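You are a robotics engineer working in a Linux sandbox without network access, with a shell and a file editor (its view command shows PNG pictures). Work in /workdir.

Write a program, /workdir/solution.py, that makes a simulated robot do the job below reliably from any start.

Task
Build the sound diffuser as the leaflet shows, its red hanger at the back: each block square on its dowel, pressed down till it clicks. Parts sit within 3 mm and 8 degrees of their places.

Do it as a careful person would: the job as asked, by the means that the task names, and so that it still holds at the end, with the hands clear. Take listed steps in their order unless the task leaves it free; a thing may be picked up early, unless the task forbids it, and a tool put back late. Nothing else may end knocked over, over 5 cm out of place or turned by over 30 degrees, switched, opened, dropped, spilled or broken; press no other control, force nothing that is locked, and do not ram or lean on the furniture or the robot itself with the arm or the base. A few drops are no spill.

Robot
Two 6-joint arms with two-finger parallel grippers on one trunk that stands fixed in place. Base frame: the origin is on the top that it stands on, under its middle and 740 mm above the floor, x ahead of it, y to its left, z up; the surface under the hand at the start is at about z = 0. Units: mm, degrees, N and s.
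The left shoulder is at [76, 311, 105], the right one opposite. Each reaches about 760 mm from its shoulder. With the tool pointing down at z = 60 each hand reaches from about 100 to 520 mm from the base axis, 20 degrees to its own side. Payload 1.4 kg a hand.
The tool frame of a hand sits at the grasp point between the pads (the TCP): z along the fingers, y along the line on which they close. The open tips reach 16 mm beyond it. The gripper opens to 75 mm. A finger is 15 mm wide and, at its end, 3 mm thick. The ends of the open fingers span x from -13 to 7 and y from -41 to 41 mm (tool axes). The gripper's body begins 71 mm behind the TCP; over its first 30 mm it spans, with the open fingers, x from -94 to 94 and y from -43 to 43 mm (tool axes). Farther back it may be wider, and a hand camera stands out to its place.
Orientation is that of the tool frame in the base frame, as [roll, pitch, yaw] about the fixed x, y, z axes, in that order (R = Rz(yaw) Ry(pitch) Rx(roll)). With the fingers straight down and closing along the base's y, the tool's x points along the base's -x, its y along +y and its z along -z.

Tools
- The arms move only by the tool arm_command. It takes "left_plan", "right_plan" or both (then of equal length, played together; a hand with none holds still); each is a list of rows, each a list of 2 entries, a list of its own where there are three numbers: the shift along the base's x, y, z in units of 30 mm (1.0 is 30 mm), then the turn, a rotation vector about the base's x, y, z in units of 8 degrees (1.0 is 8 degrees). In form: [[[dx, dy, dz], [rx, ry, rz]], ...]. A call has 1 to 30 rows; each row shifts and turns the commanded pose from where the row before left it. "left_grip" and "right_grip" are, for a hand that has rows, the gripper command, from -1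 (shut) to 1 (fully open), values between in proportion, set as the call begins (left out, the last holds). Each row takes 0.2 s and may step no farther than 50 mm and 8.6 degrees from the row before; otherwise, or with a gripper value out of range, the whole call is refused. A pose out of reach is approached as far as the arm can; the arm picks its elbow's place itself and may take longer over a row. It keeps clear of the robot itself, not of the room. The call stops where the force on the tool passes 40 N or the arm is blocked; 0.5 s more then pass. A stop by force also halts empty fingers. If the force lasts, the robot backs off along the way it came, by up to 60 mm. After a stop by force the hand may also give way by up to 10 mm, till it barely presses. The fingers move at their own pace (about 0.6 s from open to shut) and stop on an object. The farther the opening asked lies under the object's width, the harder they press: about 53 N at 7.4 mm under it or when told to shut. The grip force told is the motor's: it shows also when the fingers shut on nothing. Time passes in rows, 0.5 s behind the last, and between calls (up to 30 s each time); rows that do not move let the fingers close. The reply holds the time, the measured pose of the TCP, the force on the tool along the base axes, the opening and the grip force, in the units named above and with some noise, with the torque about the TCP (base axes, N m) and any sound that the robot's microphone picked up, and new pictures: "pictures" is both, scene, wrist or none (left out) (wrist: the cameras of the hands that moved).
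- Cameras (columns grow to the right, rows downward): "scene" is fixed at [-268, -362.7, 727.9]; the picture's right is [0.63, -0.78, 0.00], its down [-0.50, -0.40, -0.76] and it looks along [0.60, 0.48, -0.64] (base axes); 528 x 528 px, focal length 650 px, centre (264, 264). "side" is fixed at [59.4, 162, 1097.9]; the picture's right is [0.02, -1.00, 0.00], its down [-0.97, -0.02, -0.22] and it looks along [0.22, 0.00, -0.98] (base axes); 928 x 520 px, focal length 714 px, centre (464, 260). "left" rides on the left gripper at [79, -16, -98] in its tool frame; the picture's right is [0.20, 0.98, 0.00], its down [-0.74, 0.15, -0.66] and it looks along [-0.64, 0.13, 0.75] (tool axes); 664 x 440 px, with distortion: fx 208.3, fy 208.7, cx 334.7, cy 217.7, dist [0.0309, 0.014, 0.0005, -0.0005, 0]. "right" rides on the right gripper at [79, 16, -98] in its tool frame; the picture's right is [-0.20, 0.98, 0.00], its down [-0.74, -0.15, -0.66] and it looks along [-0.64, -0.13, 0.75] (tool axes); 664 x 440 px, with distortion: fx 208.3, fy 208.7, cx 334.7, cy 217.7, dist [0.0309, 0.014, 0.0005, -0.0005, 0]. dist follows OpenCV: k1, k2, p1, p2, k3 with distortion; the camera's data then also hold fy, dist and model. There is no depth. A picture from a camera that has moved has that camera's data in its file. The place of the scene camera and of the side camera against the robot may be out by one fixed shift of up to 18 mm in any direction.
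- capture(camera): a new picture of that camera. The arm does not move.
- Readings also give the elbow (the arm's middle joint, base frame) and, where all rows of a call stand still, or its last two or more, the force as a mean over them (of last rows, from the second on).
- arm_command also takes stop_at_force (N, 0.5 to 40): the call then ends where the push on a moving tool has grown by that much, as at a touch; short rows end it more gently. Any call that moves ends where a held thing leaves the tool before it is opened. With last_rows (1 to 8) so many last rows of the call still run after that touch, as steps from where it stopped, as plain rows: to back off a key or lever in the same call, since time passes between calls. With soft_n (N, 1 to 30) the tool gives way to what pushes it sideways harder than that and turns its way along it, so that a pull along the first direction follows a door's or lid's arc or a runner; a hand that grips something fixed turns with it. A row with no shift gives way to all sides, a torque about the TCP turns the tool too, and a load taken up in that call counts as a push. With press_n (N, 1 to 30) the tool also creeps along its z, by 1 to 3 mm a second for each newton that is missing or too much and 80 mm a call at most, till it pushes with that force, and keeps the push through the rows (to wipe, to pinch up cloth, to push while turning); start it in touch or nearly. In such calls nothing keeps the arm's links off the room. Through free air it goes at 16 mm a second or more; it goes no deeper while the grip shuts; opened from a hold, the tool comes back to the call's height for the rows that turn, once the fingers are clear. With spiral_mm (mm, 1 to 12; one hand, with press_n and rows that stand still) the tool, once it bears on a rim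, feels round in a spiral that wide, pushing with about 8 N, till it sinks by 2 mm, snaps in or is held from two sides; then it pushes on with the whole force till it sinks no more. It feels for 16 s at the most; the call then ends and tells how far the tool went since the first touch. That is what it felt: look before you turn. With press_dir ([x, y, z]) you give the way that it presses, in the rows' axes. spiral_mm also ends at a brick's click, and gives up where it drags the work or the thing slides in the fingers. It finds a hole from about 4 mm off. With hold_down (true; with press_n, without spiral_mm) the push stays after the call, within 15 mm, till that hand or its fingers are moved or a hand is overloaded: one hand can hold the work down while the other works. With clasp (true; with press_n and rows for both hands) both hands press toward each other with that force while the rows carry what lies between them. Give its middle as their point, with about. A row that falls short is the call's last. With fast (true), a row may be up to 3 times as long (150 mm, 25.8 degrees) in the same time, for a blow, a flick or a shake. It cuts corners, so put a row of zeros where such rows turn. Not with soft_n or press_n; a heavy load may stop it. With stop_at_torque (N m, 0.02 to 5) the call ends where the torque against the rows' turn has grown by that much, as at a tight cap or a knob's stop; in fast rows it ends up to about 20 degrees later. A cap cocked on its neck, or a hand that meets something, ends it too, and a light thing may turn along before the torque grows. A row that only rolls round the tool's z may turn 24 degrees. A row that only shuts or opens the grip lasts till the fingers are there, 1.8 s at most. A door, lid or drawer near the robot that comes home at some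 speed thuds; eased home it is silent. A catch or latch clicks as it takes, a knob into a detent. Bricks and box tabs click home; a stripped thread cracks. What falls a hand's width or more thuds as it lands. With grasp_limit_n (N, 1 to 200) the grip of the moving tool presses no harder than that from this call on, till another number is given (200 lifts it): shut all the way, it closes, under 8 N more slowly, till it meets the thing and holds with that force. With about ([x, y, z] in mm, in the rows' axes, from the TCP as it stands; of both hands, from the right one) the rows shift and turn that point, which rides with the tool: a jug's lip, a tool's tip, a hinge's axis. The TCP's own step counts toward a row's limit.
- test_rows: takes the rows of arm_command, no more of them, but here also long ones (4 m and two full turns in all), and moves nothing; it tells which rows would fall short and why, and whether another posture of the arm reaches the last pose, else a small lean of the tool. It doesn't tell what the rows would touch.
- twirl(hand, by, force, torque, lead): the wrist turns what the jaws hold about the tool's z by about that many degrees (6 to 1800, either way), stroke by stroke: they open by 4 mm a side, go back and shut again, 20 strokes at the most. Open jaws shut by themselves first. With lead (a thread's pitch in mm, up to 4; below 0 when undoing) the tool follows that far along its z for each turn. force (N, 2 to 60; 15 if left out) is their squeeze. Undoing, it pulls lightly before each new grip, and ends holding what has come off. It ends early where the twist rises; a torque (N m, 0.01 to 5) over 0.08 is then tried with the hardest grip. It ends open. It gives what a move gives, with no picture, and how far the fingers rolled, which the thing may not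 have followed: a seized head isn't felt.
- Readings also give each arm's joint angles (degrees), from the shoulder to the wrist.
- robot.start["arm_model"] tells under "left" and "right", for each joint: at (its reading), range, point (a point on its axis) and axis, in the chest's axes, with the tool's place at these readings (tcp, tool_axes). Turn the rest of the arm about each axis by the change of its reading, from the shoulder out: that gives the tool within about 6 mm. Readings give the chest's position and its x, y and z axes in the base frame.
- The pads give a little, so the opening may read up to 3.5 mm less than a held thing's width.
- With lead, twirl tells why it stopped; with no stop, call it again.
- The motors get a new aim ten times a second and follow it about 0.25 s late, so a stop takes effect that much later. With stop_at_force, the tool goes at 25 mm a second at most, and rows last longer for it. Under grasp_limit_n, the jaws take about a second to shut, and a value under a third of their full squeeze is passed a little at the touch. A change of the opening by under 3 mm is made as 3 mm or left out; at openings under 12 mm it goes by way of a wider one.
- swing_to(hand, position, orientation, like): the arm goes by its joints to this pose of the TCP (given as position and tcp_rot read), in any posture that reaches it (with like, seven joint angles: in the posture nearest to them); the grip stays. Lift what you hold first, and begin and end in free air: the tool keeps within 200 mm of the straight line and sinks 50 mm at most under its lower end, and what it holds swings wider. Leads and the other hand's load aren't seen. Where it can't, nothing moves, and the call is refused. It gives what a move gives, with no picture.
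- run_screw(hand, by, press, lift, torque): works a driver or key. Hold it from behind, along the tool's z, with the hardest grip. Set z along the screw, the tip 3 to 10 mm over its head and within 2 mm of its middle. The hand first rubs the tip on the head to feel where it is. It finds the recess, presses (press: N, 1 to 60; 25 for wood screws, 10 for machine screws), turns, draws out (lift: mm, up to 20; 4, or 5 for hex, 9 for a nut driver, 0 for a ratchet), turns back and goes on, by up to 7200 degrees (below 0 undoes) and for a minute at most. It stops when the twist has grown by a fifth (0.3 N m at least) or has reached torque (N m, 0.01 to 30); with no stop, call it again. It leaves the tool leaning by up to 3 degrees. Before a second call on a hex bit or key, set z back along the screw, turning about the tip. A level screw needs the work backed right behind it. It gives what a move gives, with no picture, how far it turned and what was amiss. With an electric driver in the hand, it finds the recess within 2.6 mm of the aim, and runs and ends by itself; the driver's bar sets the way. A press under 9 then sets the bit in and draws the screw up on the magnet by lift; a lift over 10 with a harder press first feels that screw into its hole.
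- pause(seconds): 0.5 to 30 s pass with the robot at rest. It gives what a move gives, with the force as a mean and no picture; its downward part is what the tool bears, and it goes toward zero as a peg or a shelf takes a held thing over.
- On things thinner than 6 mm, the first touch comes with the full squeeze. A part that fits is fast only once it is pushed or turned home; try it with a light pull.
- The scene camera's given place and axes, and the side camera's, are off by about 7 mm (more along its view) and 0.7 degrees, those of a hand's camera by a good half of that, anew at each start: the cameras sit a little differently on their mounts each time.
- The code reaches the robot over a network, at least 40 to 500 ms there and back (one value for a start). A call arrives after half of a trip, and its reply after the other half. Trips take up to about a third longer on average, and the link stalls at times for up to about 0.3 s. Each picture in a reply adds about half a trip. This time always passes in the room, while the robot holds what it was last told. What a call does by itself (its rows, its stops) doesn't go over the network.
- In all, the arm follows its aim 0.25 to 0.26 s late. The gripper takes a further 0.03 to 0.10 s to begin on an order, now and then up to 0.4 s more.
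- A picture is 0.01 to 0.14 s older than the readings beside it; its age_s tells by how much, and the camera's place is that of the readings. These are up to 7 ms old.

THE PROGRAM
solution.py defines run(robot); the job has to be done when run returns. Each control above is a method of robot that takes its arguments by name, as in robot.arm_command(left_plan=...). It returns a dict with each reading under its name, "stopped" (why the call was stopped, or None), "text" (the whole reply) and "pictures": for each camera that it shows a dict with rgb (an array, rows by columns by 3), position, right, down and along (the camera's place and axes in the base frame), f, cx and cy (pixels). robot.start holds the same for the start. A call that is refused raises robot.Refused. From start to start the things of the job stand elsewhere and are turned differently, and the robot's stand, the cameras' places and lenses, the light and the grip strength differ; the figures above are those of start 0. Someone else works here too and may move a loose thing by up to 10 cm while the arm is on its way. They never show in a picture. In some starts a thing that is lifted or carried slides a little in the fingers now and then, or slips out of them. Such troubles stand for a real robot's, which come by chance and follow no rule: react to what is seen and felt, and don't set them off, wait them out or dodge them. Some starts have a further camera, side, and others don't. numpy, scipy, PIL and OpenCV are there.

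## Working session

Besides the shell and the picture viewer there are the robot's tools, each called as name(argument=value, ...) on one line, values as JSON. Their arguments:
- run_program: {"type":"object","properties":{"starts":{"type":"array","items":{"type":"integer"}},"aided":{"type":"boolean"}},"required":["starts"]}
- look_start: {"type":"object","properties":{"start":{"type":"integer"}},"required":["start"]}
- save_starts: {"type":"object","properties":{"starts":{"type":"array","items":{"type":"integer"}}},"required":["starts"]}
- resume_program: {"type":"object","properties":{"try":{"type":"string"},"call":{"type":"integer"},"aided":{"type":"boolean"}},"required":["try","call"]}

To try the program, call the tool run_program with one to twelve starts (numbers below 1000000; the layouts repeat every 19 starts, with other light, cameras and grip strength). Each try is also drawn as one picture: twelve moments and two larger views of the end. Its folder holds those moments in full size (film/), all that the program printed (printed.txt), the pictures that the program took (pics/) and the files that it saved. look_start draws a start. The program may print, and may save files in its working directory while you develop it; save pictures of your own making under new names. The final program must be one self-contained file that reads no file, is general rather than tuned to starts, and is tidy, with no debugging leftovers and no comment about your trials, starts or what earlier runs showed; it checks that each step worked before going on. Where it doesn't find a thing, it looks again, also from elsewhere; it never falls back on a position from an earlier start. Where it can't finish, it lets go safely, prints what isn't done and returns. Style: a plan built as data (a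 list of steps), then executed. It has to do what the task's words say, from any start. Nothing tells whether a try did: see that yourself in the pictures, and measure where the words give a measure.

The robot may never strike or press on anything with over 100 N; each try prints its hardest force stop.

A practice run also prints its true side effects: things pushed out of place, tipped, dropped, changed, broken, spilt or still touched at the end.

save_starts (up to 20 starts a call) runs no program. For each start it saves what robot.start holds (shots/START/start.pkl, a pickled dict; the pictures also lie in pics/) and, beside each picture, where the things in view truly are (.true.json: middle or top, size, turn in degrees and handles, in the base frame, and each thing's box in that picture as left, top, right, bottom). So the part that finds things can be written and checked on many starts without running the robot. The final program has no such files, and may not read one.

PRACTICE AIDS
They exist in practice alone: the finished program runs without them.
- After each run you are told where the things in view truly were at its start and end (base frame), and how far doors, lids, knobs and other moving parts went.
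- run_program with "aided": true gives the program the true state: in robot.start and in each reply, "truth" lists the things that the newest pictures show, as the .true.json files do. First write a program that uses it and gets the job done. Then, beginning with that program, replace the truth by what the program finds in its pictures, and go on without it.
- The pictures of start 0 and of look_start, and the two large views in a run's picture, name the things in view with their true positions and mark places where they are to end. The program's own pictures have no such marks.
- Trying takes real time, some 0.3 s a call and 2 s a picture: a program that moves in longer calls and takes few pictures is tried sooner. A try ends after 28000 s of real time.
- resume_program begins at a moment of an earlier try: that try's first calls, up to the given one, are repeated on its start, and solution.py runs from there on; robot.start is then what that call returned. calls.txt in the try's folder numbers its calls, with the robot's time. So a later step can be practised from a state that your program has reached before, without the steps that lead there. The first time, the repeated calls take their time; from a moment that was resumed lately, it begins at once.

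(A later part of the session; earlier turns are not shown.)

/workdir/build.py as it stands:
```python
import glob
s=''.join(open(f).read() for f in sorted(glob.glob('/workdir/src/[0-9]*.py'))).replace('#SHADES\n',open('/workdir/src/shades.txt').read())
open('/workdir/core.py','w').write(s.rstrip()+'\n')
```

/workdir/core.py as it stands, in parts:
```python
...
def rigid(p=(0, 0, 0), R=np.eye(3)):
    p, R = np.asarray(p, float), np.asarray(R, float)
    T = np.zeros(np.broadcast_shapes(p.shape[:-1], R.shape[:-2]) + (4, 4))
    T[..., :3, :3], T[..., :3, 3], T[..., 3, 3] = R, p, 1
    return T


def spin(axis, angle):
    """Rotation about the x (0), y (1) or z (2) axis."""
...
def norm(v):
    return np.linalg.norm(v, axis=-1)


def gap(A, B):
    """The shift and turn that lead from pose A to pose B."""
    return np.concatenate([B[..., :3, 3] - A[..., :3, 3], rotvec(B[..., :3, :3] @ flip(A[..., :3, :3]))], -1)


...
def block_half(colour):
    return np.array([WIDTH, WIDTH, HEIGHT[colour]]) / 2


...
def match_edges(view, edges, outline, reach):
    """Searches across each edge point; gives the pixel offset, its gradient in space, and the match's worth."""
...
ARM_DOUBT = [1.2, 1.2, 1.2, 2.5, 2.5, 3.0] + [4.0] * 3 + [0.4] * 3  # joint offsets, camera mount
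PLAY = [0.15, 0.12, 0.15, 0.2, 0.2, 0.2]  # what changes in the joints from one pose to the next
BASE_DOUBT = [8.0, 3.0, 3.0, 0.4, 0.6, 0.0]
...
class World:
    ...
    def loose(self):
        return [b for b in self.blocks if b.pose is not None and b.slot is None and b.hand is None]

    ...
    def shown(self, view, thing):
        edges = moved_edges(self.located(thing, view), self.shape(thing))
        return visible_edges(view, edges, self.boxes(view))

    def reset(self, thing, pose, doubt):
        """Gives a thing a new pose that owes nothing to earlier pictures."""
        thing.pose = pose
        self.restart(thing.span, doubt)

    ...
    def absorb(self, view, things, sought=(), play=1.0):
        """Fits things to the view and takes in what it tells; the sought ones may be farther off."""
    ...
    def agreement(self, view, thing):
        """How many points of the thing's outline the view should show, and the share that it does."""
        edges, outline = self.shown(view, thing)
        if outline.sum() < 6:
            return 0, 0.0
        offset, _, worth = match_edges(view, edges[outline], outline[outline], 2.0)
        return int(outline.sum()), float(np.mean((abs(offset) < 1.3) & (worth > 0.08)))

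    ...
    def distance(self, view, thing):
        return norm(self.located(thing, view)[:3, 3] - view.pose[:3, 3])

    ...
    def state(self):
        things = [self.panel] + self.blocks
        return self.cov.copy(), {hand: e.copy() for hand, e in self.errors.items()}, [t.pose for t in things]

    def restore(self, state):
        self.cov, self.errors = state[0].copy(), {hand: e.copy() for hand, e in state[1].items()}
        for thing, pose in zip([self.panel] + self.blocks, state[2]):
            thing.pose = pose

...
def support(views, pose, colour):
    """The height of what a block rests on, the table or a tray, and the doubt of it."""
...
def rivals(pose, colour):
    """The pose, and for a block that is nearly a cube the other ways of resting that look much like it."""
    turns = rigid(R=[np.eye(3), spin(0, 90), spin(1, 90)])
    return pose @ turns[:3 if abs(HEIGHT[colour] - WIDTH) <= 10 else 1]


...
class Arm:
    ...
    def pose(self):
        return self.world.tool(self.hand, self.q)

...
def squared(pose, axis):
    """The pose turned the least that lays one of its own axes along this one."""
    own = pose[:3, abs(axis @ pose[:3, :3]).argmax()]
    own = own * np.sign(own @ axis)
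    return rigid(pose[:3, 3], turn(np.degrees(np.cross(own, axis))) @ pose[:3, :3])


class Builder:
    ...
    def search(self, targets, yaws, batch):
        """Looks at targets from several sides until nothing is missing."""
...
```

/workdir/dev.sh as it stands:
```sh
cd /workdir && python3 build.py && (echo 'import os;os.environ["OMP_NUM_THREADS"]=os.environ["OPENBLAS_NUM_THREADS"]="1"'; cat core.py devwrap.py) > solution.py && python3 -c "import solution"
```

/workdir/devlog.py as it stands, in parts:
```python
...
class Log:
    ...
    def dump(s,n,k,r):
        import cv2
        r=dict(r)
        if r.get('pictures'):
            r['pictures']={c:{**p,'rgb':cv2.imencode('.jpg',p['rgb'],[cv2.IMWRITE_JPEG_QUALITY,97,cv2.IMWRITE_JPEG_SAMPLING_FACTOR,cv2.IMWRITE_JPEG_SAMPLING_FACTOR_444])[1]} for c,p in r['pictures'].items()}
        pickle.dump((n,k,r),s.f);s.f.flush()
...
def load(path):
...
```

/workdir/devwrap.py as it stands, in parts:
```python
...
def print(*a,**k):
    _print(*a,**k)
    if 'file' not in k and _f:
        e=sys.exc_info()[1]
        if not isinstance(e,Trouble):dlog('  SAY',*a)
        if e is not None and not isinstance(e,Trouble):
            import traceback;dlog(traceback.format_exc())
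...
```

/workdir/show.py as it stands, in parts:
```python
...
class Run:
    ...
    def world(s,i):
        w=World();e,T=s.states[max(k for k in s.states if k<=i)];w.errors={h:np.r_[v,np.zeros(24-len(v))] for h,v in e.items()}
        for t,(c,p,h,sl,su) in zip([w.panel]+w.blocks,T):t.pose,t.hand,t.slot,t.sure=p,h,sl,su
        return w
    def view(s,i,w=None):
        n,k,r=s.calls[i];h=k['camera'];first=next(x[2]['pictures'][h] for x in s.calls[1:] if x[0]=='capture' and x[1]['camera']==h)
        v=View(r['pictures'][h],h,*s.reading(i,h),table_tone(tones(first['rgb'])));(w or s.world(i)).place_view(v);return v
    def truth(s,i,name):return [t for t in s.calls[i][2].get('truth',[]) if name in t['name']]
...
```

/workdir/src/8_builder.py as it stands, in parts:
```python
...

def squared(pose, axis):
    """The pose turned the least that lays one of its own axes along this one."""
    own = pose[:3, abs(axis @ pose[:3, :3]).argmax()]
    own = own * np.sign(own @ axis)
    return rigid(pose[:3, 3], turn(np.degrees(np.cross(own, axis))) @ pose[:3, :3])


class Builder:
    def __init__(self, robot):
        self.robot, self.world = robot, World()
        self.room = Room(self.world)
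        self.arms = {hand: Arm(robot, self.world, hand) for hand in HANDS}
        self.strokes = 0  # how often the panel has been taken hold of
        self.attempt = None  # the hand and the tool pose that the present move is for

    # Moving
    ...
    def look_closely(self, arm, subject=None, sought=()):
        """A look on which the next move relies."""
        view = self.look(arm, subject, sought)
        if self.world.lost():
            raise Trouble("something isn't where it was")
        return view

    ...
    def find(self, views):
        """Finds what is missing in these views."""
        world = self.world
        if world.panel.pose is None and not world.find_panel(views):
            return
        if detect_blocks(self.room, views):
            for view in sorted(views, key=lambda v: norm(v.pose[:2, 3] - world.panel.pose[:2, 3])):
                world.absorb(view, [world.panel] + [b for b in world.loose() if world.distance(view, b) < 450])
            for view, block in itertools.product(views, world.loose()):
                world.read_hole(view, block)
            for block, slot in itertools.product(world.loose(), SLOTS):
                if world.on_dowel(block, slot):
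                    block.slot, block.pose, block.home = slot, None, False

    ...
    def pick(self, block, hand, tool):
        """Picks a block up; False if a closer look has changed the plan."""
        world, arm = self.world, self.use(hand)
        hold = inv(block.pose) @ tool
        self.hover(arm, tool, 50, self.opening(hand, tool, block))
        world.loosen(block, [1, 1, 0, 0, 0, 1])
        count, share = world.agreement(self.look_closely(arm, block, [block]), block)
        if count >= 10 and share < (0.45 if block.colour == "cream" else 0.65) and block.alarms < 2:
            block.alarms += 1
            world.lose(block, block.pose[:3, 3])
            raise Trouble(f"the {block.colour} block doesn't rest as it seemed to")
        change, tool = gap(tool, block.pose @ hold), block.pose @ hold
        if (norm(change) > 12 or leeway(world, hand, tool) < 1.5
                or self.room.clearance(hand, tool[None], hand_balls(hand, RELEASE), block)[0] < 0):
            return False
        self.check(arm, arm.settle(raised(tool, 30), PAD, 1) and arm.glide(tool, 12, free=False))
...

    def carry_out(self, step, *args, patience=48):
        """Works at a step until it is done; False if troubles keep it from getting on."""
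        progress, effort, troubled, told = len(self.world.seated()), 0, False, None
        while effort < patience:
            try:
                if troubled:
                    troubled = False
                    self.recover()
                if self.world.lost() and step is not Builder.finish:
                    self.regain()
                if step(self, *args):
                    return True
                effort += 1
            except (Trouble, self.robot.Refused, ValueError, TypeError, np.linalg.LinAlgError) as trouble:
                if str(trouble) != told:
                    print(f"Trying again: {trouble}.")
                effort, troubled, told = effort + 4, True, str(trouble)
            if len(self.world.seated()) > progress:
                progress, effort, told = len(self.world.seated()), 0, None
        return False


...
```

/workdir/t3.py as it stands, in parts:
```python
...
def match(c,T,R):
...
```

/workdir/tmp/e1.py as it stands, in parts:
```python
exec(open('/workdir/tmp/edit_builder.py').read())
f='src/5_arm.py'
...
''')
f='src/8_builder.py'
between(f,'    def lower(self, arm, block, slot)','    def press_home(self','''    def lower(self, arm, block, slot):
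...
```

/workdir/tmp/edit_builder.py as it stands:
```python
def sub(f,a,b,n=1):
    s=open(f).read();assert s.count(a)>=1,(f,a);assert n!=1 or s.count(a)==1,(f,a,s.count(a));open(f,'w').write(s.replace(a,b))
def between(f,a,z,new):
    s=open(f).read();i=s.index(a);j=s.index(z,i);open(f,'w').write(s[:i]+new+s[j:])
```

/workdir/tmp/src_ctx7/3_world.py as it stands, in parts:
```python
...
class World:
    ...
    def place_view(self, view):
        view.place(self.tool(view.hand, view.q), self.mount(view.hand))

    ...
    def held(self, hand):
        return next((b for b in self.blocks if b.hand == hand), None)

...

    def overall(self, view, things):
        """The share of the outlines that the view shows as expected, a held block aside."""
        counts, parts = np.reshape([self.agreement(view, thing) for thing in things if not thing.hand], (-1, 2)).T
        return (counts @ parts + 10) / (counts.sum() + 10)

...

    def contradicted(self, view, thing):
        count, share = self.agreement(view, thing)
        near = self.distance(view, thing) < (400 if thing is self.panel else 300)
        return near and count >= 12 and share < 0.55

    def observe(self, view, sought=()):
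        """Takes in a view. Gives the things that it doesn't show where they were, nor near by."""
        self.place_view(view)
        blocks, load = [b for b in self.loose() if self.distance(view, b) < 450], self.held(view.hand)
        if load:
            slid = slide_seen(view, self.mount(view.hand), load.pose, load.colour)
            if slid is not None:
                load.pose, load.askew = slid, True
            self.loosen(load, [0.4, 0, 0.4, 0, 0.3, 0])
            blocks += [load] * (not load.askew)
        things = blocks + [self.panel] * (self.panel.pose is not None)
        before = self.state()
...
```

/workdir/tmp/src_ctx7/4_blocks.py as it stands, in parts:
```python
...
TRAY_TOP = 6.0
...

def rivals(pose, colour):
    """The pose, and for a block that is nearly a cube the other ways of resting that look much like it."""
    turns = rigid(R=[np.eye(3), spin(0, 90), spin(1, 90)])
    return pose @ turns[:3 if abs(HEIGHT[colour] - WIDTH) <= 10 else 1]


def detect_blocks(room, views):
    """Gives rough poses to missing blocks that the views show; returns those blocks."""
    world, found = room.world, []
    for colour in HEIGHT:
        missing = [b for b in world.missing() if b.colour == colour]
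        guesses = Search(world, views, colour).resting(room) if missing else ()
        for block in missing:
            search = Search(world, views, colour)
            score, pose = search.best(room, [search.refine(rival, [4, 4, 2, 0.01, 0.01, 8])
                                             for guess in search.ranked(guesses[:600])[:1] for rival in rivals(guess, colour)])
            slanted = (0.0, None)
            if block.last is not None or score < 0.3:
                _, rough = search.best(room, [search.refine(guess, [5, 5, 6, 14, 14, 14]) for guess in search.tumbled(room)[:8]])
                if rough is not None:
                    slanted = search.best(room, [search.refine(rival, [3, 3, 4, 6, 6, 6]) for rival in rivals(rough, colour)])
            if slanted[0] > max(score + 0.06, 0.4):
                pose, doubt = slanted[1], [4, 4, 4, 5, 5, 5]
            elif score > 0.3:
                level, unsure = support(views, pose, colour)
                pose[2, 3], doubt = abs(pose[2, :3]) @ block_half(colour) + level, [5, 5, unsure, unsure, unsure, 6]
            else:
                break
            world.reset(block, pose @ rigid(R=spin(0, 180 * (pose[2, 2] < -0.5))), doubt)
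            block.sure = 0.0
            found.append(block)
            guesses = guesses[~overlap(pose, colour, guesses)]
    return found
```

```bash
cd /workdir && sed -n 1,332p src/2_pictures.py
```

```text
# ------------------------------------------------------------------------------------- pictures

# Each material's shades as Gaussians over log green, log red/green and log green/blue, taken
# against the table top: weight, mean, and the upper triangle of the inverse covariance's root.
SHADES = (
#SHADES
)
MATERIALS = tuple(dict.fromkeys(shade[0] for shade in SHADES))


def tones(rgb):
    r, g, b = cv2.split(np.log(cv2.GaussianBlur(rgb.astype(np.float32), (0, 0), 0.8) + 2))
    return np.dstack([g, r - g, g - b])


def table_tone(tone, before=None):
    """The tone of the lit table top, the least red of the bright and nearly grey things in view."""
    t = tone[:260:3, ::3].reshape(-1, 3)
    t = t[(t[:, 0] > 3.6) & (t[:, 1] > -0.25) & (t[:, 1] < 0.22) & (t[:, 2] > 0.02) & (t[:, 2] < 0.5)]
    if before is not None:
        t = t[(abs(t[:, 1] - before[1]) < 0.07) & (abs(t[:, 0] - before[0]) < 0.7)]
        if len(t) < 1500:
            return before
    t = t[abs(t[:, 1] - np.percentile(t[:, 1], 25)) < 0.04]
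    return np.median(t[t[:, 0] >= np.median(t[:, 0])], axis=0)


def shares(image):
    """An image of values from 0 to 1, packed into bytes."""
    return cv2.convertScaleAbs(np.float32(image), alpha=255)


def classify(tone):
    """For each material, how likely each pixel shows it."""
    odds = {name: 0 for name in MATERIALS}
    for name, weight, mean, root in SHADES:
        U = np.zeros((3, 3), np.float32)
        U[np.triu_indices(3)] = root
        d = cv2.transform(tone, np.c_[U, -U @ np.float32(mean)])
        odds[name] = odds[name] + weight * U.diagonal().prod() * (1 + cv2.transform(d * d, np.ones((1, 3))) / 8) ** -5.5
    total = sum(odds.values()) + 0.002
    return {name: shares(value / total) for name, value in odds.items()}


def sample(image, pixels):
    """The image's values at any array of pixel positions; 0 outside it."""
    flat = pixels.reshape(-1, 2)
    grid = np.zeros((len(flat) // 1000 + 1, 1000, 2), np.float32)
    grid.reshape(-1, 2)[:len(flat)] = flat
    values = cv2.remap(image, grid, None, cv2.INTER_LINEAR) / np.float32(255 if image.dtype == np.uint8 else 1)
    return values.reshape((-1,) + image.shape[2:])[:len(flat)].reshape(pixels.shape[:-1] + image.shape[2:])


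class View:
    """A picture from a hand's camera, with the joint readings and opening that go with it."""

    def __init__(self, picture, hand, q, width, white):
        self.hand, self.q, self.width = hand, q, width
        self.focal = np.float32([picture["f"], picture["fy"]])
        self.centre = np.float32([picture["cx"], picture["cy"]])
        self.lens = [float(k) for k in picture["dist"]]
        self.image = cv2.GaussianBlur(picture["rgb"].astype(np.float32), (0, 0), 0.6)
        tone = tones(picture["rgb"])
        self.white = table_tone(tone, white)
        self.shows = classify(tone - self.white)
        self.pose = self.clear = None
        self.blurs = {}

    def place(self, tool, mount):
        """Sets the camera's pose and masks out the gripper."""
        self.pose = tool @ mount
        mask = np.zeros(self.image.shape[:2], np.uint8)
        body = np.array([[x, y, z] for x in (12, -90) for y in (-50, 50) for z in (-66, -135)], float)
        for part in (*finger_points(self.width), body):
            fill(mask, self.pixels(apply(inv(mount), part)))
        mask[[0, -1]] = mask[:, [0, -1]] = 1
        self.clear = shares(1 - cv2.dilate(mask, np.ones((7, 7), np.uint8)))

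    def pixels(self, points):
        """Where points given in the camera's frame show."""
        k1, k2, p1, p2, k3 = self.lens
        depth = np.maximum(points[..., 2], 1)
        x, y = points[..., 0] / depth, points[..., 1] / depth
        r = np.minimum(x * x + y * y, 6)
        bent = np.stack([x * k + 2 * p1 * x * y + p2 * (r + 2 * x * x),
                         y * k + p1 * (r + 2 * y * y) + 2 * p2 * x * y], -1)
        return np.clip(bent * self.focal + self.centre, -3000, 3000)

    def project(self, points):
        return self.pixels((points - self.pose[:3, 3]) @ self.pose[:3, :3])

    def sees(self, points):
        return sample(self.clear, self.project(points)) > 0.99

    def blurred(self, material, sigma):
        key = material, 2 ** round(np.log2(max(sigma, 1)))
        if key not in self.blurs:
            self.blurs[key] = cv2.GaussianBlur(self.shows[material], (0, 0), key[1])
        return self.blurs[key]


def fill(mask, pixels):
    cv2.fillConvexPoly(mask, cv2.convexHull(np.round(pixels).astype(np.int32)), 1)


# Edges are rows of: a point, the normals of the two faces that meet there, material, kind.
SOLID, BRIGHT = 0, 1  # the edge of a box; the border of a lit patch within the same material


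def edge_rows(points, first, second, material, kind=SOLID):
    rows = np.zeros((len(points), 11))
    rows[:, :3], rows[:, 3:6], rows[:, 6:9], rows[:, 9:] = points, first, second, (MATERIALS.index(material), kind)
    return rows


def box_edges(half, material, spacing):
    rows = []
    for along, s, t in itertools.product(range(3), (-1, 1), (-1, 1)):
        d, first, second = np.roll(np.eye(3), -along, axis=0) * [[1], [s], [t]]
        count = max(2, round(2 * half[along] / spacing))
        steps = ((np.arange(count) + 0.5) / count * 2 - 1)[:, None]
        rows.append(edge_rows((first + second + d * steps) * half, first, second, material))
    return np.vstack(rows)


def moved_edges(T, edges):
    R = T[:3, :3]
    return np.hstack([apply(T, edges[:, :3]), edges[:, 3:6] @ R.T, edges[:, 6:9] @ R.T, edges[:, 9:]])


def block_half(colour):
    return np.array([WIDTH, WIDTH, HEIGHT[colour]]) / 2


@lru_cache(None)
def block_edges(colour, spacing=5.0):
    return box_edges(block_half(colour), colour, spacing)


@lru_cache(None)
def panel_edges():
    board = np.r_[PANEL_HALF, (RIM_TOP - UNDERSIDE) / 2]
    inner = box_edges(board - (RIM_WIDTH, RIM_WIDTH, 0), "wood", 6.0)
    inner = inner[inner[:, 2] > board[2] - 0.1]
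    inner[:, 3:9] *= (-1, -1, 1, -1, -1, 1)
    inner[:, 10] = BRIGHT
    rows = [moved_edges(rigid(Z * (RIM_TOP - board[2])), np.vstack([box_edges(board, "wood", 6.0), inner]))]
    hanger = moved_edges(rigid(HANGER.mean(0)), box_edges((HANGER[1] - HANGER[0]) / 2, "red", 12.0))
    rows.append(hanger[hanger[:, 1] > HANGER[0, 1] + 1])
    ring = spin(2, np.arange(0, 360, 36)) @ X
    for slot in SLOTS:
        rows.append(edge_rows(slot_place(slot) + ring * DOWEL_RADIUS + Z * DOWEL_TOP, ring, Z, "wood", BRIGHT))
    return np.vstack(rows)


def hidden(points, eye, boxes):
    """Which points lie behind one of the boxes."""
    result = np.zeros(len(points), bool)
    for pose, half in boxes:
        start = (points - pose[:3, 3]) @ pose[:3, :3]
        ray = (eye - points) @ pose[:3, :3] + 1e-9
        a, b = (half - 0.3 - start) / ray, (0.3 - half - start) / ray
        enter, leave = np.minimum(a, b).max(1), np.maximum(a, b).min(1)
        result |= (enter < leave) & (leave > 0) & (enter < 1)
    return result


def visible_edges(view, edges, boxes):
    """The edge points that the view shows, and which of them lie on an outline."""
    sight = view.pose[:3, 3] - edges[:, :3]
    sight /= norm(sight)[:, None]
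    first, second = (sight * edges[:, 3:6]).sum(1), (sight * edges[:, 6:9]).sum(1)
    keep = (np.maximum(first, second) > 0) & view.sees(edges[:, :3])
    outline = (first * second < 0) & (edges[:, 10] == SOLID)
    keep &= outline | (np.minimum(first, second) > 0.15)
    keep[keep] = ~hidden(edges[keep, :3], view.pose[:3, 3], boxes)
    return edges[keep], outline[keep]


def match_edges(view, edges, outline, reach):
    """Searches across each edge point; gives the pixel offset, its gradient in space, and the match's worth."""
    points, out = edges[:, :3], edges[:, 3:6] + edges[:, 6:9]
    here = view.project(points)
    slope = np.stack([view.project(points + axis * 0.1) - here for axis in (X, Y, Z)], -1) * 10
    along = (slope @ np.cross(edges[:, 3:6], edges[:, 6:9])[..., None])[..., 0]
    along /= norm(along)[:, None] + 1e-9
    across = along[:, ::-1] * (1, -1)
    gradient = (across[:, None] @ slope)[:, 0]
    bright = edges[:, 10] == BRIGHT
    sign = np.sign((gradient * np.where(bright[:, None], edges[:, 3:6] + edges[:, 6:9] - Z, out)).sum(1))[:, None]
    across, gradient = across * sign, gradient * sign
    steps = np.arange(-reach - 2.5, reach + 2.6, 0.5)
    line = here[:, None] + across[:, None] * steps[:, None]
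    colour = sum(sample(view.image, line + along[:, None] * k) for k in (-1.2, 0, 1.2)) / 3
    own = np.zeros(line.shape[:2], np.float32)
    for index in np.unique(edges[:, 9]).astype(int):
        rows = edges[:, 9] == index
        own[rows] = sample(view.shows[MATERIALS[index]], line[rows])
    rows = edges[:, 9] == MATERIALS.index("orange")
    own[rows] += 0.4 * sample(view.shows["brown"], line[rows])  # as which it shows in deep shade
    change = colour[:, 5:-3] - colour[:, 3:-5]
    level = colour[:, 4:-4] + 8
    light = change.mean(-1)
    hue = norm(change - level * (light / level.mean(-1))[..., None])
    strength = np.where(bright[:, None], np.maximum(-light, 0), np.hypot(light, 2 * hue))
    inside, outside = own[:, :-8], own[:, 8:]
    either = np.where(edges[:, 9, None] == MATERIALS.index("cream"), 0.5, 0.05)  # its shaded sides look like wood
    fitting = np.where(outline[:, None], inside * (1.15 - outside), inside * outside + either * (inside + outside))
    contrast = strength / level.mean(-1)
    worth = (fitting * contrast ** 2 / (contrast ** 2 + 0.06 ** 2))[:, 1:-1]
    before, peak, after = strength[:, :-2], strength[:, 1:-1], strength[:, 2:]
    worth = worth * (peak >= before) * (peak > after)
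    offset = steps[5:-5] + 0.25 * (before - after) / np.minimum(before - 2 * peak + after, -1e-6)
    best = np.arange(len(edges)), np.argmax(worth * np.exp(-(steps[5:-5] / reach) ** 2), 1)
    worth = np.minimum(worth[best], 1)
    return np.where(worth > 0, offset[best], 0), gradient, worth


def outline_contrast(view, edges, motions, depth):
    """For each motion of an outline, how well it parts its material from the rest."""
    total = np.zeros(len(motions))
    to_camera = (inv(view.pose) @ motions).astype(np.float32)
    scale = view.focal[0] / np.median(norm(edges[:, :3] - view.pose[:3, 3]))
    for index in np.unique(edges[:, 9]).astype(int):
        rows = edges[edges[:, 9] == index].astype(np.float32)
        out = (rows[:, 3:6] + rows[:, 6:9]) * depth
        inner, outer = (view.pixels(apply(to_camera, rows[:, :3] + s * out)) for s in (-1, 1))
        shows = view.blurred(MATERIALS[index], 0.5 * depth * scale)
        total += ((sample(shows, inner) - sample(shows, outer) - 0.2) * sample(view.clear, inner)
                  * sample(view.clear, outer)).sum(1)
    return total


def seek(outlines, centre, covariance, rng, tries=300):
    """The twist about centre that lays outlines (pairs of view and edges) best on their pictures."""
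    root = np.linalg.cholesky(covariance + 1e-6 * np.eye(6))
    points = np.vstack([edges[:, :3] for _, edges in outlines])
    spread = np.sqrt(np.trace(covariance[:3, :3]) / 3) + np.radians(
        np.sqrt(np.trace(covariance[3:, 3:]) / 3)) * np.median(norm(points - centre))
    mean, shape = np.zeros(6), np.eye(6)
    for _ in range(int(np.clip(4 + 2.2 * np.log2(spread), 4, 14))):
        draws = mean + rng.normal(size=(tries, 6)) @ np.linalg.cholesky(shape).T
        draws[0] = mean
        motions = about(draws @ root.T, centre)
        depth = np.clip(spread * 0.8, 2, 10)
        score = sum(outline_contrast(view, edges[::1 + len(edges) // 250], motions, depth) for view, edges in outlines)
        best = draws[np.argsort(0.15 * norm(draws) ** 2 - score)[:tries // 12]]
        mean, shape = best.mean(0), 0.35 * shape + 0.65 * np.cov(best.T)
        spread *= 0.75
    return root @ mean


FACE = np.stack([*np.meshgrid(*[np.arange(-14.0, 15)] * 2), np.zeros((29, 29))], -1)


def hole_size(eyes, face, boxes):
    """For cameras at eyes, how many pixels wide a hole in this end face (z outward) would look."""
    sight = eyes - face[:3, 3]
    size = 1700 * sight @ face[:3, 2] / norm(sight) ** 2
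    for point in apply(face, FACE[4::20, 4::20].reshape(-1, 3)):
        size[hidden(np.tile(point, (len(eyes), 1)), eyes, boxes)] = 0
    return size


def hole_evidence(view, face, colour, boxes):
    """Above 0 if the end face shows the dark spot of a hole, below 0 if it is plain."""
    size, points = hole_size(view.pose[None, :3, 3], face, boxes)[0], apply(face, FACE)
    if size < 1.4 or not view.sees(points[4:-4, 4:-4]).all():
        return 0.0
    pixels, ring = view.project(points), norm(FACE) > 7
    if sample(view.shows[colour], pixels)[ring].mean() < 0.8:
        return 0.0
    patch = np.log(sample(view.image, pixels).sum(-1) + 6)
    x, y = FACE[..., 0], FACE[..., 1]
    shading = np.stack([x ** 0, x, y, x * x, x * y, y * y], -1)
    dark = cv2.GaussianBlur(shading @ np.linalg.lstsq(shading[ring], patch[ring], rcond=None)[0] - patch, (0, 0), 1.5)
    grain = dark[ring].std()
    evidence = np.clip((dark[norm(FACE) <= 2.5].max() - 0.1 - grain) / (0.03 + grain), -3, 4)
    return evidence * min(size / (2 if evidence > 0 else 4), 1) ** 2


def end_faces(pose, colour):
    """The frames of a block's bottom and top, z outward."""
    return pose @ rigid(np.outer((-1, 1), Z) * HEIGHT[colour] / 2, spin(0, (180, 0)))


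def slide_seen(view, mount, pose, colour):
    """Checks a held block's corners along a line between the fingers; gives its new pose if it has slid."""
    eye, angles = mount[:3, 3], np.arange(-70, -2, 0.2)
    rays = (eye + 130 * spin(1, angles)[:, :, 2])[:, None] + np.outer(np.linspace(-9, 9, 19) - 0.75 * eye[1], Y)
    pixels = view.pixels(apply(inv(mount), rays))
    tone = np.log(sample(view.image, pixels).mean(1) + 8)
    step = norm(gaussian_filter1d(tone, 1.5, 0, 1) - gaussian_filter1d(tone, 6, 0, 1))
    inside = 0.16 * np.cumsum(sample(view.shows[colour], pixels).mean(1) - 0.45)
    corners = apply(pose, CORNERS * block_half(colour))
    corners = corners[corners[:, 1].argsort()[4:]] - PAD

    def best(centre, reach, count, blur, usual):
        slides = centre + np.stack(np.meshgrid(*[np.linspace(-1, 1, count)] * 3), -1).reshape(-1, 3) * reach
        points = corners @ flip(spin(1, slides[:, 2])) + PAD - eye
        x, z = points[..., 0] + slides[:, :1], points[..., 2] + slides[:, 1:2]
        order = np.arctan2(x, z).argsort(1)
        seen, far = (np.take_along_axis(v, order, 1).T for v in (np.degrees(np.arctan2(x, z)), np.hypot(x, z)))
        crease = np.where(far[1] < far[2], seen[1], seen[2])
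        shown = (np.minimum(far[1], far[2]) < (far[0] + far[3]) / 2) & (crease > seen[0] + 1) & (crease < seen[3] - 1)
        sharp = np.minimum(np.log1p((maximum_filter1d(step, blur) / 0.012) ** 2), 4)
        score = (np.interp(seen[0], angles, sharp - inside) + np.interp(seen[3], angles, sharp + inside)
                 + np.where(shown, np.minimum(np.interp(crease, angles, sharp), 2.5), 1) - 0.5 * norm(slides / usual) ** 2)
        return score.max(), slides[score.argmax()]

    steady, _ = best(0, (3, 3, 1.5), 21, 1, (1, 1, 0.5))
    slid, (x, z, angle) = best(best(0, (20, 20, 40), 41, 7, (8, 8, 16))[1], (3, 3, 4), 25, 1, (8, 8, 16))
    return about(np.array([x, 0, z, 0, angle, 0]), PAD) @ pose if slid > steady + 3 else None


def finger_tips(views):
    """Pixels of the two open fingertips: what stays dark through all these views."""
    grey = np.percentile([view.image[140:260, 220:460].mean(-1) for view in views], 80, axis=0)
    tips = []
    for u, v in views[0].pixels(apply(inv(MOUNT[views[0].hand]), FINGER_TIPS)) - (220, 140):
        left, top = max(int(u) - 18, 0), max(int(v) - 18, 0)
        patch = cv2.resize(grey[top:int(v) + 26, left:int(u) + 18], None, fx=4, fy=4)
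        dark = patch < (np.percentile(patch, 4) + np.median(patch[:50])) / 2
        count, labels, stats, _ = cv2.connectedComponentsWithStats(dark.astype(np.uint8))
        if count < 2:
            return None
        rows, columns = np.nonzero(labels == 1 + stats[1:, cv2.CC_STAT_AREA].argmax())
        tips.append((np.array([columns[rows < rows.min() + 6].mean(), rows.min()]) - 1.5) / 4 + (left + 220, top + 140))
    return np.array(tips)
```

```bash
cd /workdir && export OMP_NUM_THREADS=1 && cat > t61.py <<'EOF'
# rival rests at the close look before a pick
from show import *
import re,glob
def cov(w):
    w.cov=np.diag(np.square([0.1*x for x in ARM_DOUBT]+PLAY+[0.1*x for x in BASE_DOUBT]+[0.1*x for x in ARM_DOUBT]+PLAY+[0.1*x for x in BASE_DOUBT]+[.5,.5,.1,.03,.03,.2]+[.7,.7,.4,.3,.3,.7]*18))
def rests(pose,colour,level):
    out=[]
    for p in rivals(squared(pose,Z),colour):
        p=p.copy();p[2,3]=abs(p[2,:3])@block_half(colour)+level;out.append(p)
    return out
res=[]
for d in sorted(glob.glob(sys.argv[1])):
    L=open(d+'/trace.txt').read().split('\n');R=Run(d)
    for k,l in enumerate(L):
        m=re.search(r'\] pick (orange|cream)#(\d+)',l)
        if not m:continue
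        lk=next((x for x in L[k+1:k+6] if '    look' in x),None)
        if not lk:continue
        i=int(re.match(r'\[(\d+)',lk)[1]);w=R.world(i);cov(w);b=w.blocks[int(m[2])]
        if b.pose is None or b.hand:continue
        v=R.view(i,w);T=R.truth(i,m[1])
        t=min(T,key=lambda t:norm(np.array(t['centre'])-b.pose[:3,3])) if T else None
        if t is None or norm(np.array(t['centre'])-b.pose[:3,3])>25:continue
        now=w.agreement(v,b);level,unsure=support([v],b.pose,b.colour);before=w.state();o=[]
        things=[x for x in w.loose() if w.distance(v,x)<450]+[w.panel]
        for p in rests(b.pose,b.colour,level):
            w.reset(b,p,[4,4,max(unsure,1),.5,.5,4]);w.absorb(v,things,[b]);c,s=w.agreement(v,b)
            e,ol=w.shown(v,b);off,_,worth=match_edges(v,e,ol,2.0);q=float(np.sum(worth*np.exp(-off**2/2))/max(len(e),1))
            ax=b.pose[:3,2];true_ax=Z if t['tilt']<45 or t['tilt']>135 else None
            o.append((round(s,2),round(q,2),abs(ax[2])>.7,round(np.degrees(np.arctan2(ax[1],ax[0]))),round(b.pose[2,3],1)));w.restore(before)
        res.append((d[5:],i,b.colour,now,t['tilt'],t['yaw'],t['centre'][2],o))
pickle.dump(res,open('tmp/t61_%s.pkl'%sys.argv[2],'wb'));print(len(res))
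EOF
(timeout 560 python3 t61.py 'runs/021_*' a & timeout 560 python3 t61.py 'runs/017_*' b; wait)
```

```text
71
85
```

```bash
cd /workdir && cat > t62.py <<'EOF'
import pickle,numpy as np
res=sum((pickle.load(open(f'tmp/t61_{k}.pkl','rb')) for k in 'ab'),[])
def wrap(a,p):return (a+p/2)%p-p/2
for col in('orange','cream'):
    M=[]
    for d,i,c,now,tilt,yaw,z,o in res:
        if c!=col:continue
        up=tilt<45 or tilt>135
        ok=[(x[2]==up) and (up or abs(wrap(x[3]-yaw,180))<45) for x in o]
        if sum(ok)!=1:print('?',d,i,tilt,yaw,o);continue
        r=o[ok.index(True)];wr=[x for x,k in zip(o,ok) if not k]
        m=(r[0]-max(x[0] for x in wr),r[1]/max(x[1] for x in wr))
        M.append((*m,r[0],r[1]))
        if m[0]<0.08 or m[1]<1.1 or not ok[0] or r[0]<.7:print(col,d,i,'now %.2f'%now[1],'tilt',tilt,'z',z,'right',ok.index(True),[(float(x[0]),x[1],float(x[4])) for x in o])
    print(col,len(M));print(np.percentile(M,[0,5,25,50,75],axis=0).round(2))
EOF
python3 t62.py
```

```text
orange 021_start14 257 now 0.98 tilt 0 z 31.0 right 0 [(0.98, 0.91, 30.9), (0.56, 0.42, 17.9), (0.9, 0.69, 31.3)]
orange 021_start17 223 now 0.19 tilt 90 z 20.0 right 2 [(0.31, 0.22, 29.5), (0.27, 0.18, 26.9), (1.0, 0.74, 22.5)]
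orange 021_start17 234 now 0.79 tilt 90 z 20.0 right 2 [(0.83, 0.63, 18.2), (0.37, 0.29, 22.5), (0.98, 0.83, 19.7)]
orange 021_start17 301 now 0.69 tilt 90 z 20.0 right 2 [(0.88, 0.54, 21.1), (0.56, 0.4, 26.4), (0.96, 0.74, 20.6)]
orange 021_start17 378 now 0.50 tilt 90 z 20.0 right 2 [(0.83, 0.54, 19.9), (0.63, 0.43, 25.3), (1.0, 0.78, 20.3)]
orange 021_start17 390 now 0.38 tilt 90 z 20.0 right 2 [(0.63, 0.48, 22.4), (0.35, 0.2, 20.7), (0.92, 0.62, 19.3)]
orange 021_start18 188 now 1.00 tilt 0 z 31.0 right 0 [(1.0, 0.75, 31.1), (0.96, 0.56, 27.3), (0.58, 0.36, 26.0)]
orange 021_start2 204 now 1.00 tilt 90 z 20.0 right 0 [(1.0, 0.95, 23.5), (0.56, 0.44, 22.7), (0.97, 0.68, 22.2)]
orange 017_start10 320 now 0.94 tilt 0 z 31.0 right 0 [(0.87, 0.72, 30.4), (0.79, 0.58, 28.5), (0.68, 0.44, 19.5)]
orange 017_start10 336 now 0.92 tilt 0 z 31.0 right 0 [(0.87, 0.69, 30.3), (0.83, 0.57, 28.7), (0.71, 0.43, 19.3)]
orange 017_start12 272 now 0.40 tilt 75 z 26.0 right 0 [(0.58, 0.37, 27.0), (0.56, 0.26, 27.1), (0.73, 0.42, 15.7)]
orange 017_start15 245 now 1.00 tilt 90 z 26.0 right 0 [(1.0, 0.86, 25.7), (0.78, 0.51, 25.8), (1.0, 0.76, 23.2)]
orange 017_start15 262 now 1.00 tilt 90 z 26.0 right 1 [(1.0, 0.82, 26.6), (0.42, 0.41, 26.0), (0.56, 0.52, 30.9)]
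orange 017_start16 238 now 0.96 tilt 0 z 31.0 right 0 [(0.96, 0.83, 31.0), (0.69, 0.44, 21.9), (0.96, 0.67, 29.5)]
orange 017_start9 188 now 1.00 tilt 90 z 20.0 right 0 [(0.85, 0.61, 21.1), (0.62, 0.4, 21.1), (0.92, 0.56, 21.1)]
orange 121
[[-0.58  0.5   0.42  0.37]
 [ 0.04  1.24  0.92  0.66]
 [ 0.15  1.33  0.98  0.75]
 [ 0.19  1.4   1.    0.81]
 [ 0.25  1.5   1.    0.89]]
cream 021_start2 156 now 0.91 tilt 0 z 21.0 right 0 [(0.89, 0.62, 21.4), (0.89, 0.42, 25.6), (0.5, 0.31, 25.9)]
cream 021_start4 173 now 0.41 tilt 0 z 21.0 right 0 [(0.91, 0.69, 21.3), (0.52, 0.3, 26.3), (0.86, 0.46, 25.7)]
cream 017_start10 193 now 1.00 tilt 0 z 21.0 right 0 [(0.98, 0.67, 22.0), (0.34, 0.34, 25.5), (0.95, 0.46, 26.1)]
cream 017_start13 167 now 0.91 tilt 0 z 21.0 right 0 [(0.91, 0.7, 21.5), (0.45, 0.33, 26.0), (0.84, 0.47, 25.3)]
cream 35
[[0.   1.26 0.82 0.49]
 [0.04 1.4  0.86 0.6 ]
 [0.11 1.47 0.91 0.68]
 [0.14 1.5  0.95 0.72]
 [0.18 1.59 1.   0.74]]
```

```bash
cd /workdir && export OMP_NUM_THREADS=1 && cat > tmp/e2.py <<'EOF'
exec(open('/workdir/tmp/edit_builder.py').read())
f='src/8_builder.py'
s=open(f).read();i=s.index('def squared(');j=s.index('class Builder');sq=s[i:j];open(f,'w').write(s[:i]+s[j:])
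sub('src/4_blocks.py','def rivals(',sq+'def rivals(')
sub('src/4_blocks.py','def detect_blocks(','''def review(world, view, block):
    """Fits a block afresh to a close view in each way that it may rest, and takes a clearly better fit."""
    before, (level, unsure) = world.state(), support([view], block.pose, block.colour)
    fits = [(1.2 * world.closeness(view, block), before, block.sure)]
    for other, pose in enumerate(rivals(squared(block.pose, Z), block.colour)):
        pose[2, 3] = abs(pose[2, :3]) @ block_half(block.colour) + level
        world.reset(block, upright(pose) if other else pose, [4, 4, max(unsure, 1), 0.5, 0.5, 4])
        world.absorb(view, world.near(view) + [world.panel], [block])
        if world.agreement(view, block)[1] > 0.8:
            fits.append((world.closeness(view, block) * (1 if other else 1.1), world.state(), 0.0 if other else block.sure))
        world.restore(before)
    _, state, block.sure = max(fits, key=lambda fit: fit[0])
    world.restore(state)
    world.place_view(view)


def detect_blocks(''')
sub('src/4_blocks.py','def rivals(','''def upright(pose):
    """A block that stands is taken to have its hole below, until a picture shows otherwise."""
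    return pose @ rigid(R=spin(0, 180 * (pose[2, 2] < -0.5)))


def rivals(''')
sub('src/4_blocks.py','world.reset(block, pose @ rigid(R=spin(0, 180 * (pose[2, 2] < -0.5))), doubt)','world.reset(block, upright(pose), doubt)')
f='src/3_world.py'
sub(f,'    def overall(self','''    def closeness(self, view, thing):
        """From 0 to 1: how closely the thing's edges, inner ones too, lie on those of the view."""
        edges, outline = self.shown(view, thing)
        if len(edges) < 20:
            return 0.0
        offset, _, worth = match_edges(view, edges, outline, 2.0)
        return np.mean(worth * np.exp(-offset ** 2 / 2))

    def overall(self''')
sub(f,'    def contradicted(self','''    def near(self, view):
        return [b for b in self.loose() if self.distance(view, b) < 450]

    def contradicted(self''')
sub(f,'blocks, load = [b for b in self.loose() if self.distance(view, b) < 450], self.held(view.hand)','blocks, load = self.near(view), self.held(view.hand)')
f='src/8_builder.py'
sub(f,'[world.panel] + [b for b in world.loose() if world.distance(view, b) < 450])','[world.panel] + world.near(view))')
sub(f,'''        count, share = world.agreement(self.look_closely(arm, block, [block]), block)
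''','''        view = self.look_closely(arm, block, [block])
        review(world, view, block)
        count, share = world.agreement(view, block)
''')
sub(f,'patience=48','patience=72')
EOF
python3 tmp/e2.py && bash dev.sh && cat > t63.py <<'EOF'
from show import *
import re,glob
def cov(w):
    w.cov=np.diag(np.square(([0.1*x for x in ARM_DOUBT]+PLAY+[0.1*x for x in BASE_DOUBT])*2+[.5,.5,.1,.03,.03,.2]+[.7,.7,.4,.3,.3,.7]*18))
n=0;tt=0
for d in sorted(sum((glob.glob(a) for a in sys.argv[1:]),[])):
    L=open(d+'/trace.txt').read().split('\n');R=Run(d)
    for k,l in enumerate(L):
        m=re.search(r'\] pick (\w+)#(\d+)',l)
        if not m:continue
        lk=next((x for x in L[k+1:k+6] if '    look' in x),None)
        if not lk:continue
        i=int(re.match(r'\[(\d+)',lk)[1]);w=R.world(i);cov(w);b=w.blocks[int(m[2])]
        if b.pose is None or b.hand or w.panel.pose is None:continue
        v=R.view(i,w);T=R.truth(i,m[1]);p=b.pose;s0=w.agreement(v,b)[1];t0=time.process_time()
        review(w,v,b);n+=1;tt+=time.process_time()-t0
        if b.pose is not p:
            t=min(T,key=lambda t:norm(np.array(t['centre'])-b.pose[:3,3])) if T else {}
            print(d[5:],i,b.colour,'%.2f>%.2f'%(s0,w.agreement(v,b)[1]),gap(p,b.pose),'z',round(b.pose[2,3],1),'up',round(b.pose[2,2],1),'true z',t.get('centre',[0]*3)[2],t.get('tilt'),flush=True)
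print(n,tt/n)
EOF
(timeout 570 python3 t63.py 'runs/021_*' > tmp/o1 2>&1 & timeout 570 python3 t63.py 'runs/017_*' > tmp/o2 2>&1; wait); cat tmp/o1 tmp/o2
```

```text
021_start14 463 blue 1.00>1.00 [ 0.  -0.1  2.5  0.   0.1  0.1] z 22.9 up -0.0 true z 20.0 90
021_start14 691 brown 0.83>1.00 [-0.6  0.8  1.1 -0.1  0.5  0.1] z 27.4 up 0.0 true z 26.0 90
021_start17 211 orange 0.50>1.00 [-1.1 -1.2  2.   0.3  0.8 -0. ] z 21.7 up 0.0 true z 20.0 90
021_start17 223 orange 0.19>1.00 [ -1.5  -1.8  -2.8  21.3 -85.5   4.1] z 22.5 up 0.0 true z 20.0 90
021_start17 234 orange 0.79>0.98 [  0.6  -0.5   1.   24.5 -85.9   0.8] z 19.7 up -0.0 true z 20.0 90
021_start17 301 orange 0.69>0.96 [ 2.  -3.1 -6.5 63.  58.  -0.1] z 20.6 up 0.0 true z 20.0 90
021_start17 378 orange 0.50>1.00 [-0.7 -3.  -4.6 90.1  2.3 -0.1] z 20.3 up -0.0 true z 20.0 90
021_start17 390 orange 0.38>0.92 [ 0.1  1.7 -4.  92.3  3.9  1.3] z 19.3 up 0.0 true z 20.0 90
021_start17 403 orange 0.72>0.92 [-1.  -4.1  1.  -0.3  5.2 -0.3] z 20.6 up 0.0 true z 20.0 90
021_start17 700 blue 0.72>0.85 [ 0.8  1.5 -1.7 -0.1 -0.  -1.3] z 39.3 up 1.0 true z 41.0 0
021_start18 174 orange 0.75>1.00 [0.  0.5 4.1 0.6 0.2 0.1] z 23.9 up 0.0 true z 20.0 90
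021_start18 326 orange 0.54>1.00 [ 0.5  0.6 -1.1 -0.  -0.1 -0.2] z 23.8 up 1.0 true z 25.0 0
021_start3 292 orange 1.00>1.00 [ 0.1  0.1  3.9 -0.  -0.  -0.1] z 24.2 up 0.0 true z 20.0 90
021_start3 308 orange 1.00>0.96 [ 0.3 -0.3 -0.1 -0.1 -0.  -0.3] z 24.9 up 1.0 true z 25.0 0
021_start4 143 cream 0.75>0.95 [ 0.1  0.  -0.2  0.1  0.2  0. ] z 21.3 up 1.0 true z 21.0 0
021_start4 173 cream 0.41>0.91 [ 0.1  0.4 -0.1  0.2  0.2  0.1] z 21.3 up 1.0 true z 21.0 0
021_start4 362 blue 0.82>0.97 [ 0.2 -0.1 -0.5 -0.  -0.  -0.1] z 40.5 up 1.0 true z 41.0 0
021_start4 407 blue 1.00>1.00 [ 1.   0.5 -0.6  0.3  0.5 -1. ] z 40.7 up 1.0 true z 41.0 0
021_start7 417 orange 0.81>0.98 [-1.2 -1.1  3.2 -0.7  0.3 -0.1] z 22.9 up 0.0 true z 20.0 90
021_start7 432 orange 1.00>1.00 [-0.5 -0.3  3.8 -0.   0.  -0. ] z 24.1 up -0.0 true z 20.0 90
021_start7 448 orange 0.96>1.00 [-0.3  0.3 -0.9 -0.1  0.1 -0.2] z 24.0 up 1.0 true z 25.0 0
021_start7 651 blue 0.65>1.00 [ 0.4  1.  -1.  -0.1 -0.   0.2] z 39.7 up 1.0 true z 41.0 0
021_start7 701 blue 0.67>0.93 [ 0.3 -0.2 -0.7  0.  -0.   0.3] z 40.1 up 1.0 true z 41.0 0
215 0.30829310696279066
017_start10 68 cream 0.91>0.93 [ 0.2  0.1 -0.   0.4  0.1  0. ] z 21.1 up 1.0 true z 21.0 0
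017_start10 238 orange 1.00>1.00 [ 0.4  0.   3.7 -0.   0.   0. ] z 23.9 up -0.0 true z 20.0 90
017_start11 205 orange 0.83>1.00 [-1.6  0.5  1.7 -0.1 -0.1  0.2] z 27.0 up 1.0 true z 25.0 0
017_start11 250 orange 0.90>0.98 [ 0.1  0.8 -0.6 -0.   0.  -0.2] z 24.4 up 1.0 true z 25.0 0
017_start11 739 brown 0.98>1.00 [ 0.5 -0.1  4.8 -0.4  0.4 -0. ] z 24.3 up -0.0 true z 20.0 90
017_start12 238 orange 0.90>0.98 [-0.1 -0.3 -0.4  0.3  0.6 -0.2] z 30.9 up 1.0 true z 31.0 0
017_start12 539 blue 0.78>0.98 [ 0.6 -0.5 -1.  -0.8  0.7 -0.1] z 25.4 up 0.0 true z 26.0 90
017_start13 295 orange 1.00>1.00 [-0.3 -0.1  1.9 -1.   0.4 -0. ] z 28.3 up -0.0 true z 26.0 90
017_start13 356 blue 0.97>1.00 [-0.  -0.1 -0.3 -0.1  0.1 -0.1] z 40.8 up 1.0 true z 41.0 0
017_start14 793 blue 1.00>1.00 [-0.3 -0.1  2.6  0.   0.   0. ] z 22.9 up -0.0 true z 20.0 90
017_start14 1020 brown 0.77>1.00 [-0.4  1.6  2.  -0.   0.5  0.1] z 28.0 up 0.0 true z 26.0 90
017_start15 354 orange 1.00>1.00 [-0.4 -0.3  3.9 -0.5  0.5  0.2] z 24.3 up 0.0 true z 20.0 90
017_start15 685 brown 0.88>1.00 [ 0.2 -2.2 -0.2  0.2  0.1 -0.1] z 19.6 up 0.0 true z 20.0 90
017_start9 130 cream 0.70>0.95 [-0.1  0.1  0.1  0.1  0.  -0.1] z 21.4 up 1.0 true z 21.0 0
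214 0.2868934091168225
```

```bash
cd /workdir && export OMP_NUM_THREADS=1 && cat > tmp/e3.py <<'EOF'
exec(open('/workdir/tmp/edit_builder.py').read())
between('src/4_blocks.py','def review(','def detect_blocks(','''def review(world, view, block):
    """Fits a block afresh to a close view in each way that it may rest, and takes a clearly better fit."""
    before, half = world.state(), block_half(block.colour)
    level = np.clip(block.pose[2, 3] - abs(block.pose[2, :3]) @ half, 0, TRAY_TOP)
    fits = [(1.2 * world.closeness(view, block), before, block.sure)]
    for other, pose in enumerate(rivals(squared(block.pose, Z), block.colour)):
        pose[2, 3] = abs(pose[2, :3]) @ half + level
        world.reset(block, upright(pose) if other else pose, [4, 4, 1, 0.5, 0.5, 4])
        world.absorb(view, world.near(view) + [world.panel], [block])
        if world.agreement(view, block)[1] > 0.8:
            fits.append((world.closeness(view, block) * (1 if other else 1.1), world.state(), 0.0 if other else block.sure))
        world.restore(before)
    _, state, block.sure = max(fits, key=lambda fit: fit[0])
    world.restore(state)
    world.place_view(view)


''')
sub('src/8_builder.py','''        review(world, view, block)
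''','''        if world.agreement(view, block)[1] < 0.9:
            review(world, view, block)
''')
sub('t63.py','        review(w,v,b);n+=1','        if s0>=.9:continue\n        review(w,v,b);n+=1')
EOF
python3 tmp/e3.py && bash dev.sh && (timeout 570 python3 t63.py 'runs/021_*' > tmp/o1 2>&1 & timeout 570 python3 t63.py 'runs/017_*' 'runs/016_*' > tmp/o2 2>&1; wait); cat tmp/o1 tmp/o2
```

```text
021_start14 691 brown 0.83>1.00 [-0.6  0.9  0.6 -0.1  0.5  0. ] z 26.8 up -0.0 true z 26.0 90
021_start17 211 orange 0.50>1.00 [-0.6 -1.   0.7  0.4  0.8  0. ] z 20.4 up 0.0 true z 20.0 90
021_start17 223 orange 0.19>1.00 [ -2.   -2.   -4.7  21.3 -85.4   4.1] z 20.6 up 0.0 true z 20.0 90
021_start17 234 orange 0.79>0.98 [  0.5  -0.6   1.   24.5 -85.9   0.8] z 19.7 up -0.0 true z 20.0 90
021_start17 301 orange 0.69>0.96 [ 3.8 -3.2 -6.8 63.  58.  -0.1] z 20.3 up 0.0 true z 20.0 90
021_start17 378 orange 0.50>1.00 [-0.6 -3.2 -4.9 90.   2.3 -0.1] z 19.9 up -0.0 true z 20.0 90
021_start17 390 orange 0.38>0.94 [-0.   1.5 -3.7 92.3  4.   1.3] z 19.5 up 0.0 true z 20.0 90
021_start17 403 orange 0.72>0.94 [-0.9 -4.5  0.8 -0.4  5.2 -0. ] z 20.4 up 0.0 true z 20.0 90
021_start17 700 blue 0.72>0.85 [ 0.2  0.4 -0.3  0.  -0.  -0.3] z 40.7 up 1.0 true z 41.0 0
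021_start18 174 orange 0.75>1.00 [-0.2  0.8  1.4  0.6  0.3 -0.1] z 21.2 up -0.0 true z 20.0 90
021_start18 326 orange 0.54>1.00 [ 1.1  0.5 -0.9 -0.1 -0.1 -0.3] z 24.0 up 1.0 true z 25.0 0
021_start4 143 cream 0.75>0.95 [ 0.1  0.  -0.2  0.1  0.2  0. ] z 21.3 up 1.0 true z 21.0 0
021_start4 173 cream 0.41>0.91 [ 0.1  0.4 -0.1  0.2  0.2  0.1] z 21.3 up 1.0 true z 21.0 0
021_start4 362 blue 0.82>0.97 [ 0.  -0.1 -0.2 -0.1 -0.  -0.1] z 40.8 up 1.0 true z 41.0 0
021_start7 417 orange 0.81>0.94 [-0.4 -0.7  1.4 -0.7  0.3  0.1] z 21.0 up 0.0 true z 20.0 90
021_start7 651 blue 0.65>0.98 [ 0.7  0.8 -0.3 -0.1 -0.1  0.3] z 40.4 up 1.0 true z 41.0 0
021_start7 701 blue 0.67>0.93 [ 0.2 -0.3 -0.2  0.  -0.   0.4] z 40.5 up 1.0 true z 41.0 0
021_start7 958 brown 0.87>0.91 [-0.2  0.3 -0.5 -0.1 -0.1  0.8] z 44.4 up 1.0 true z 45.0 0
34 0.3506142193529413
016_start0 344 orange 0.83>0.97 [ 0.6 -0.   1.4 -0.   0.   0.2] z 21.6 up -0.0 true z 20.0 90
016_start5 181 orange 0.88>0.98 [ 1.7  0.9 -0.5  0.   0.7 -0.4] z 19.7 up 0.0 true z 20.0 90
016_start5 305 orange 0.23>1.00 [-0.1  0.7  0.5 -0.1  0.1  0. ] z 31.8 up 1.0 true z 31.0 0
016_start6 338 orange 0.58>1.00 [ 0.1 -0.  -0.2 -0.6  0.1 -0.5] z 30.7 up 1.0 true z 31.0 0
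016_start8 333 orange 0.63>1.00 [ 0.1  2.9 -3.9 90.4 -2.9 -0.8] z 21.1 up -0.0 true z 20.0 90
016_start8 361 orange 0.86>1.00 [ 0.1 -0.6  1.5  0.  -0.  -0.3] z 21.8 up -0.0 true z 20.0 90
016_start8 386 orange 0.48>0.96 [-0.9 -2.4 -2.3 -7.   8.4 -0.7] z 24.7 up 1.0 true z 25.0 0
016_start8 398 orange 0.62>0.92 [-1.5 -1.1 -0.7 -4.4  7.1 -1.4] z 25.6 up 1.0 true z 25.0 0
017_start11 205 orange 0.83>1.00 [-1.   0.3  0.7 -0.2 -0.   0.1] z 25.9 up 1.0 true z 25.0 0
017_start12 539 blue 0.78>0.98 [ 0.4 -0.5 -0.7 -0.8  0.7 -0.1] z 25.7 up 0.0 true z 26.0 90
017_start14 1020 brown 0.77>1.00 [-0.2  1.8  1.   0.   0.5  0. ] z 27.0 up -0.0 true z 26.0 90
017_start15 685 brown 0.88>1.00 [ 0.  -2.3  0.1  0.2  0.2 -0.1] z 19.9 up 0.0 true z 20.0 90
017_start9 130 cream 0.70>0.95 [-0.1  0.1  0.1  0.1  0.  -0.1] z 21.4 up 1.0 true z 21.0 0
50 0.30665397776000014
```

```bash
cd /workdir && echo '{"drop":0.13,"from":0.2,"seed":1}' > tmp/dev.json && bash dev.sh && cp -r src tmp/src_ctx7b; df -h . | tail -1; du -sh runs
```

```text
/dev/vda        252G  4.7G   77G   6% /
2.2G	runs
```

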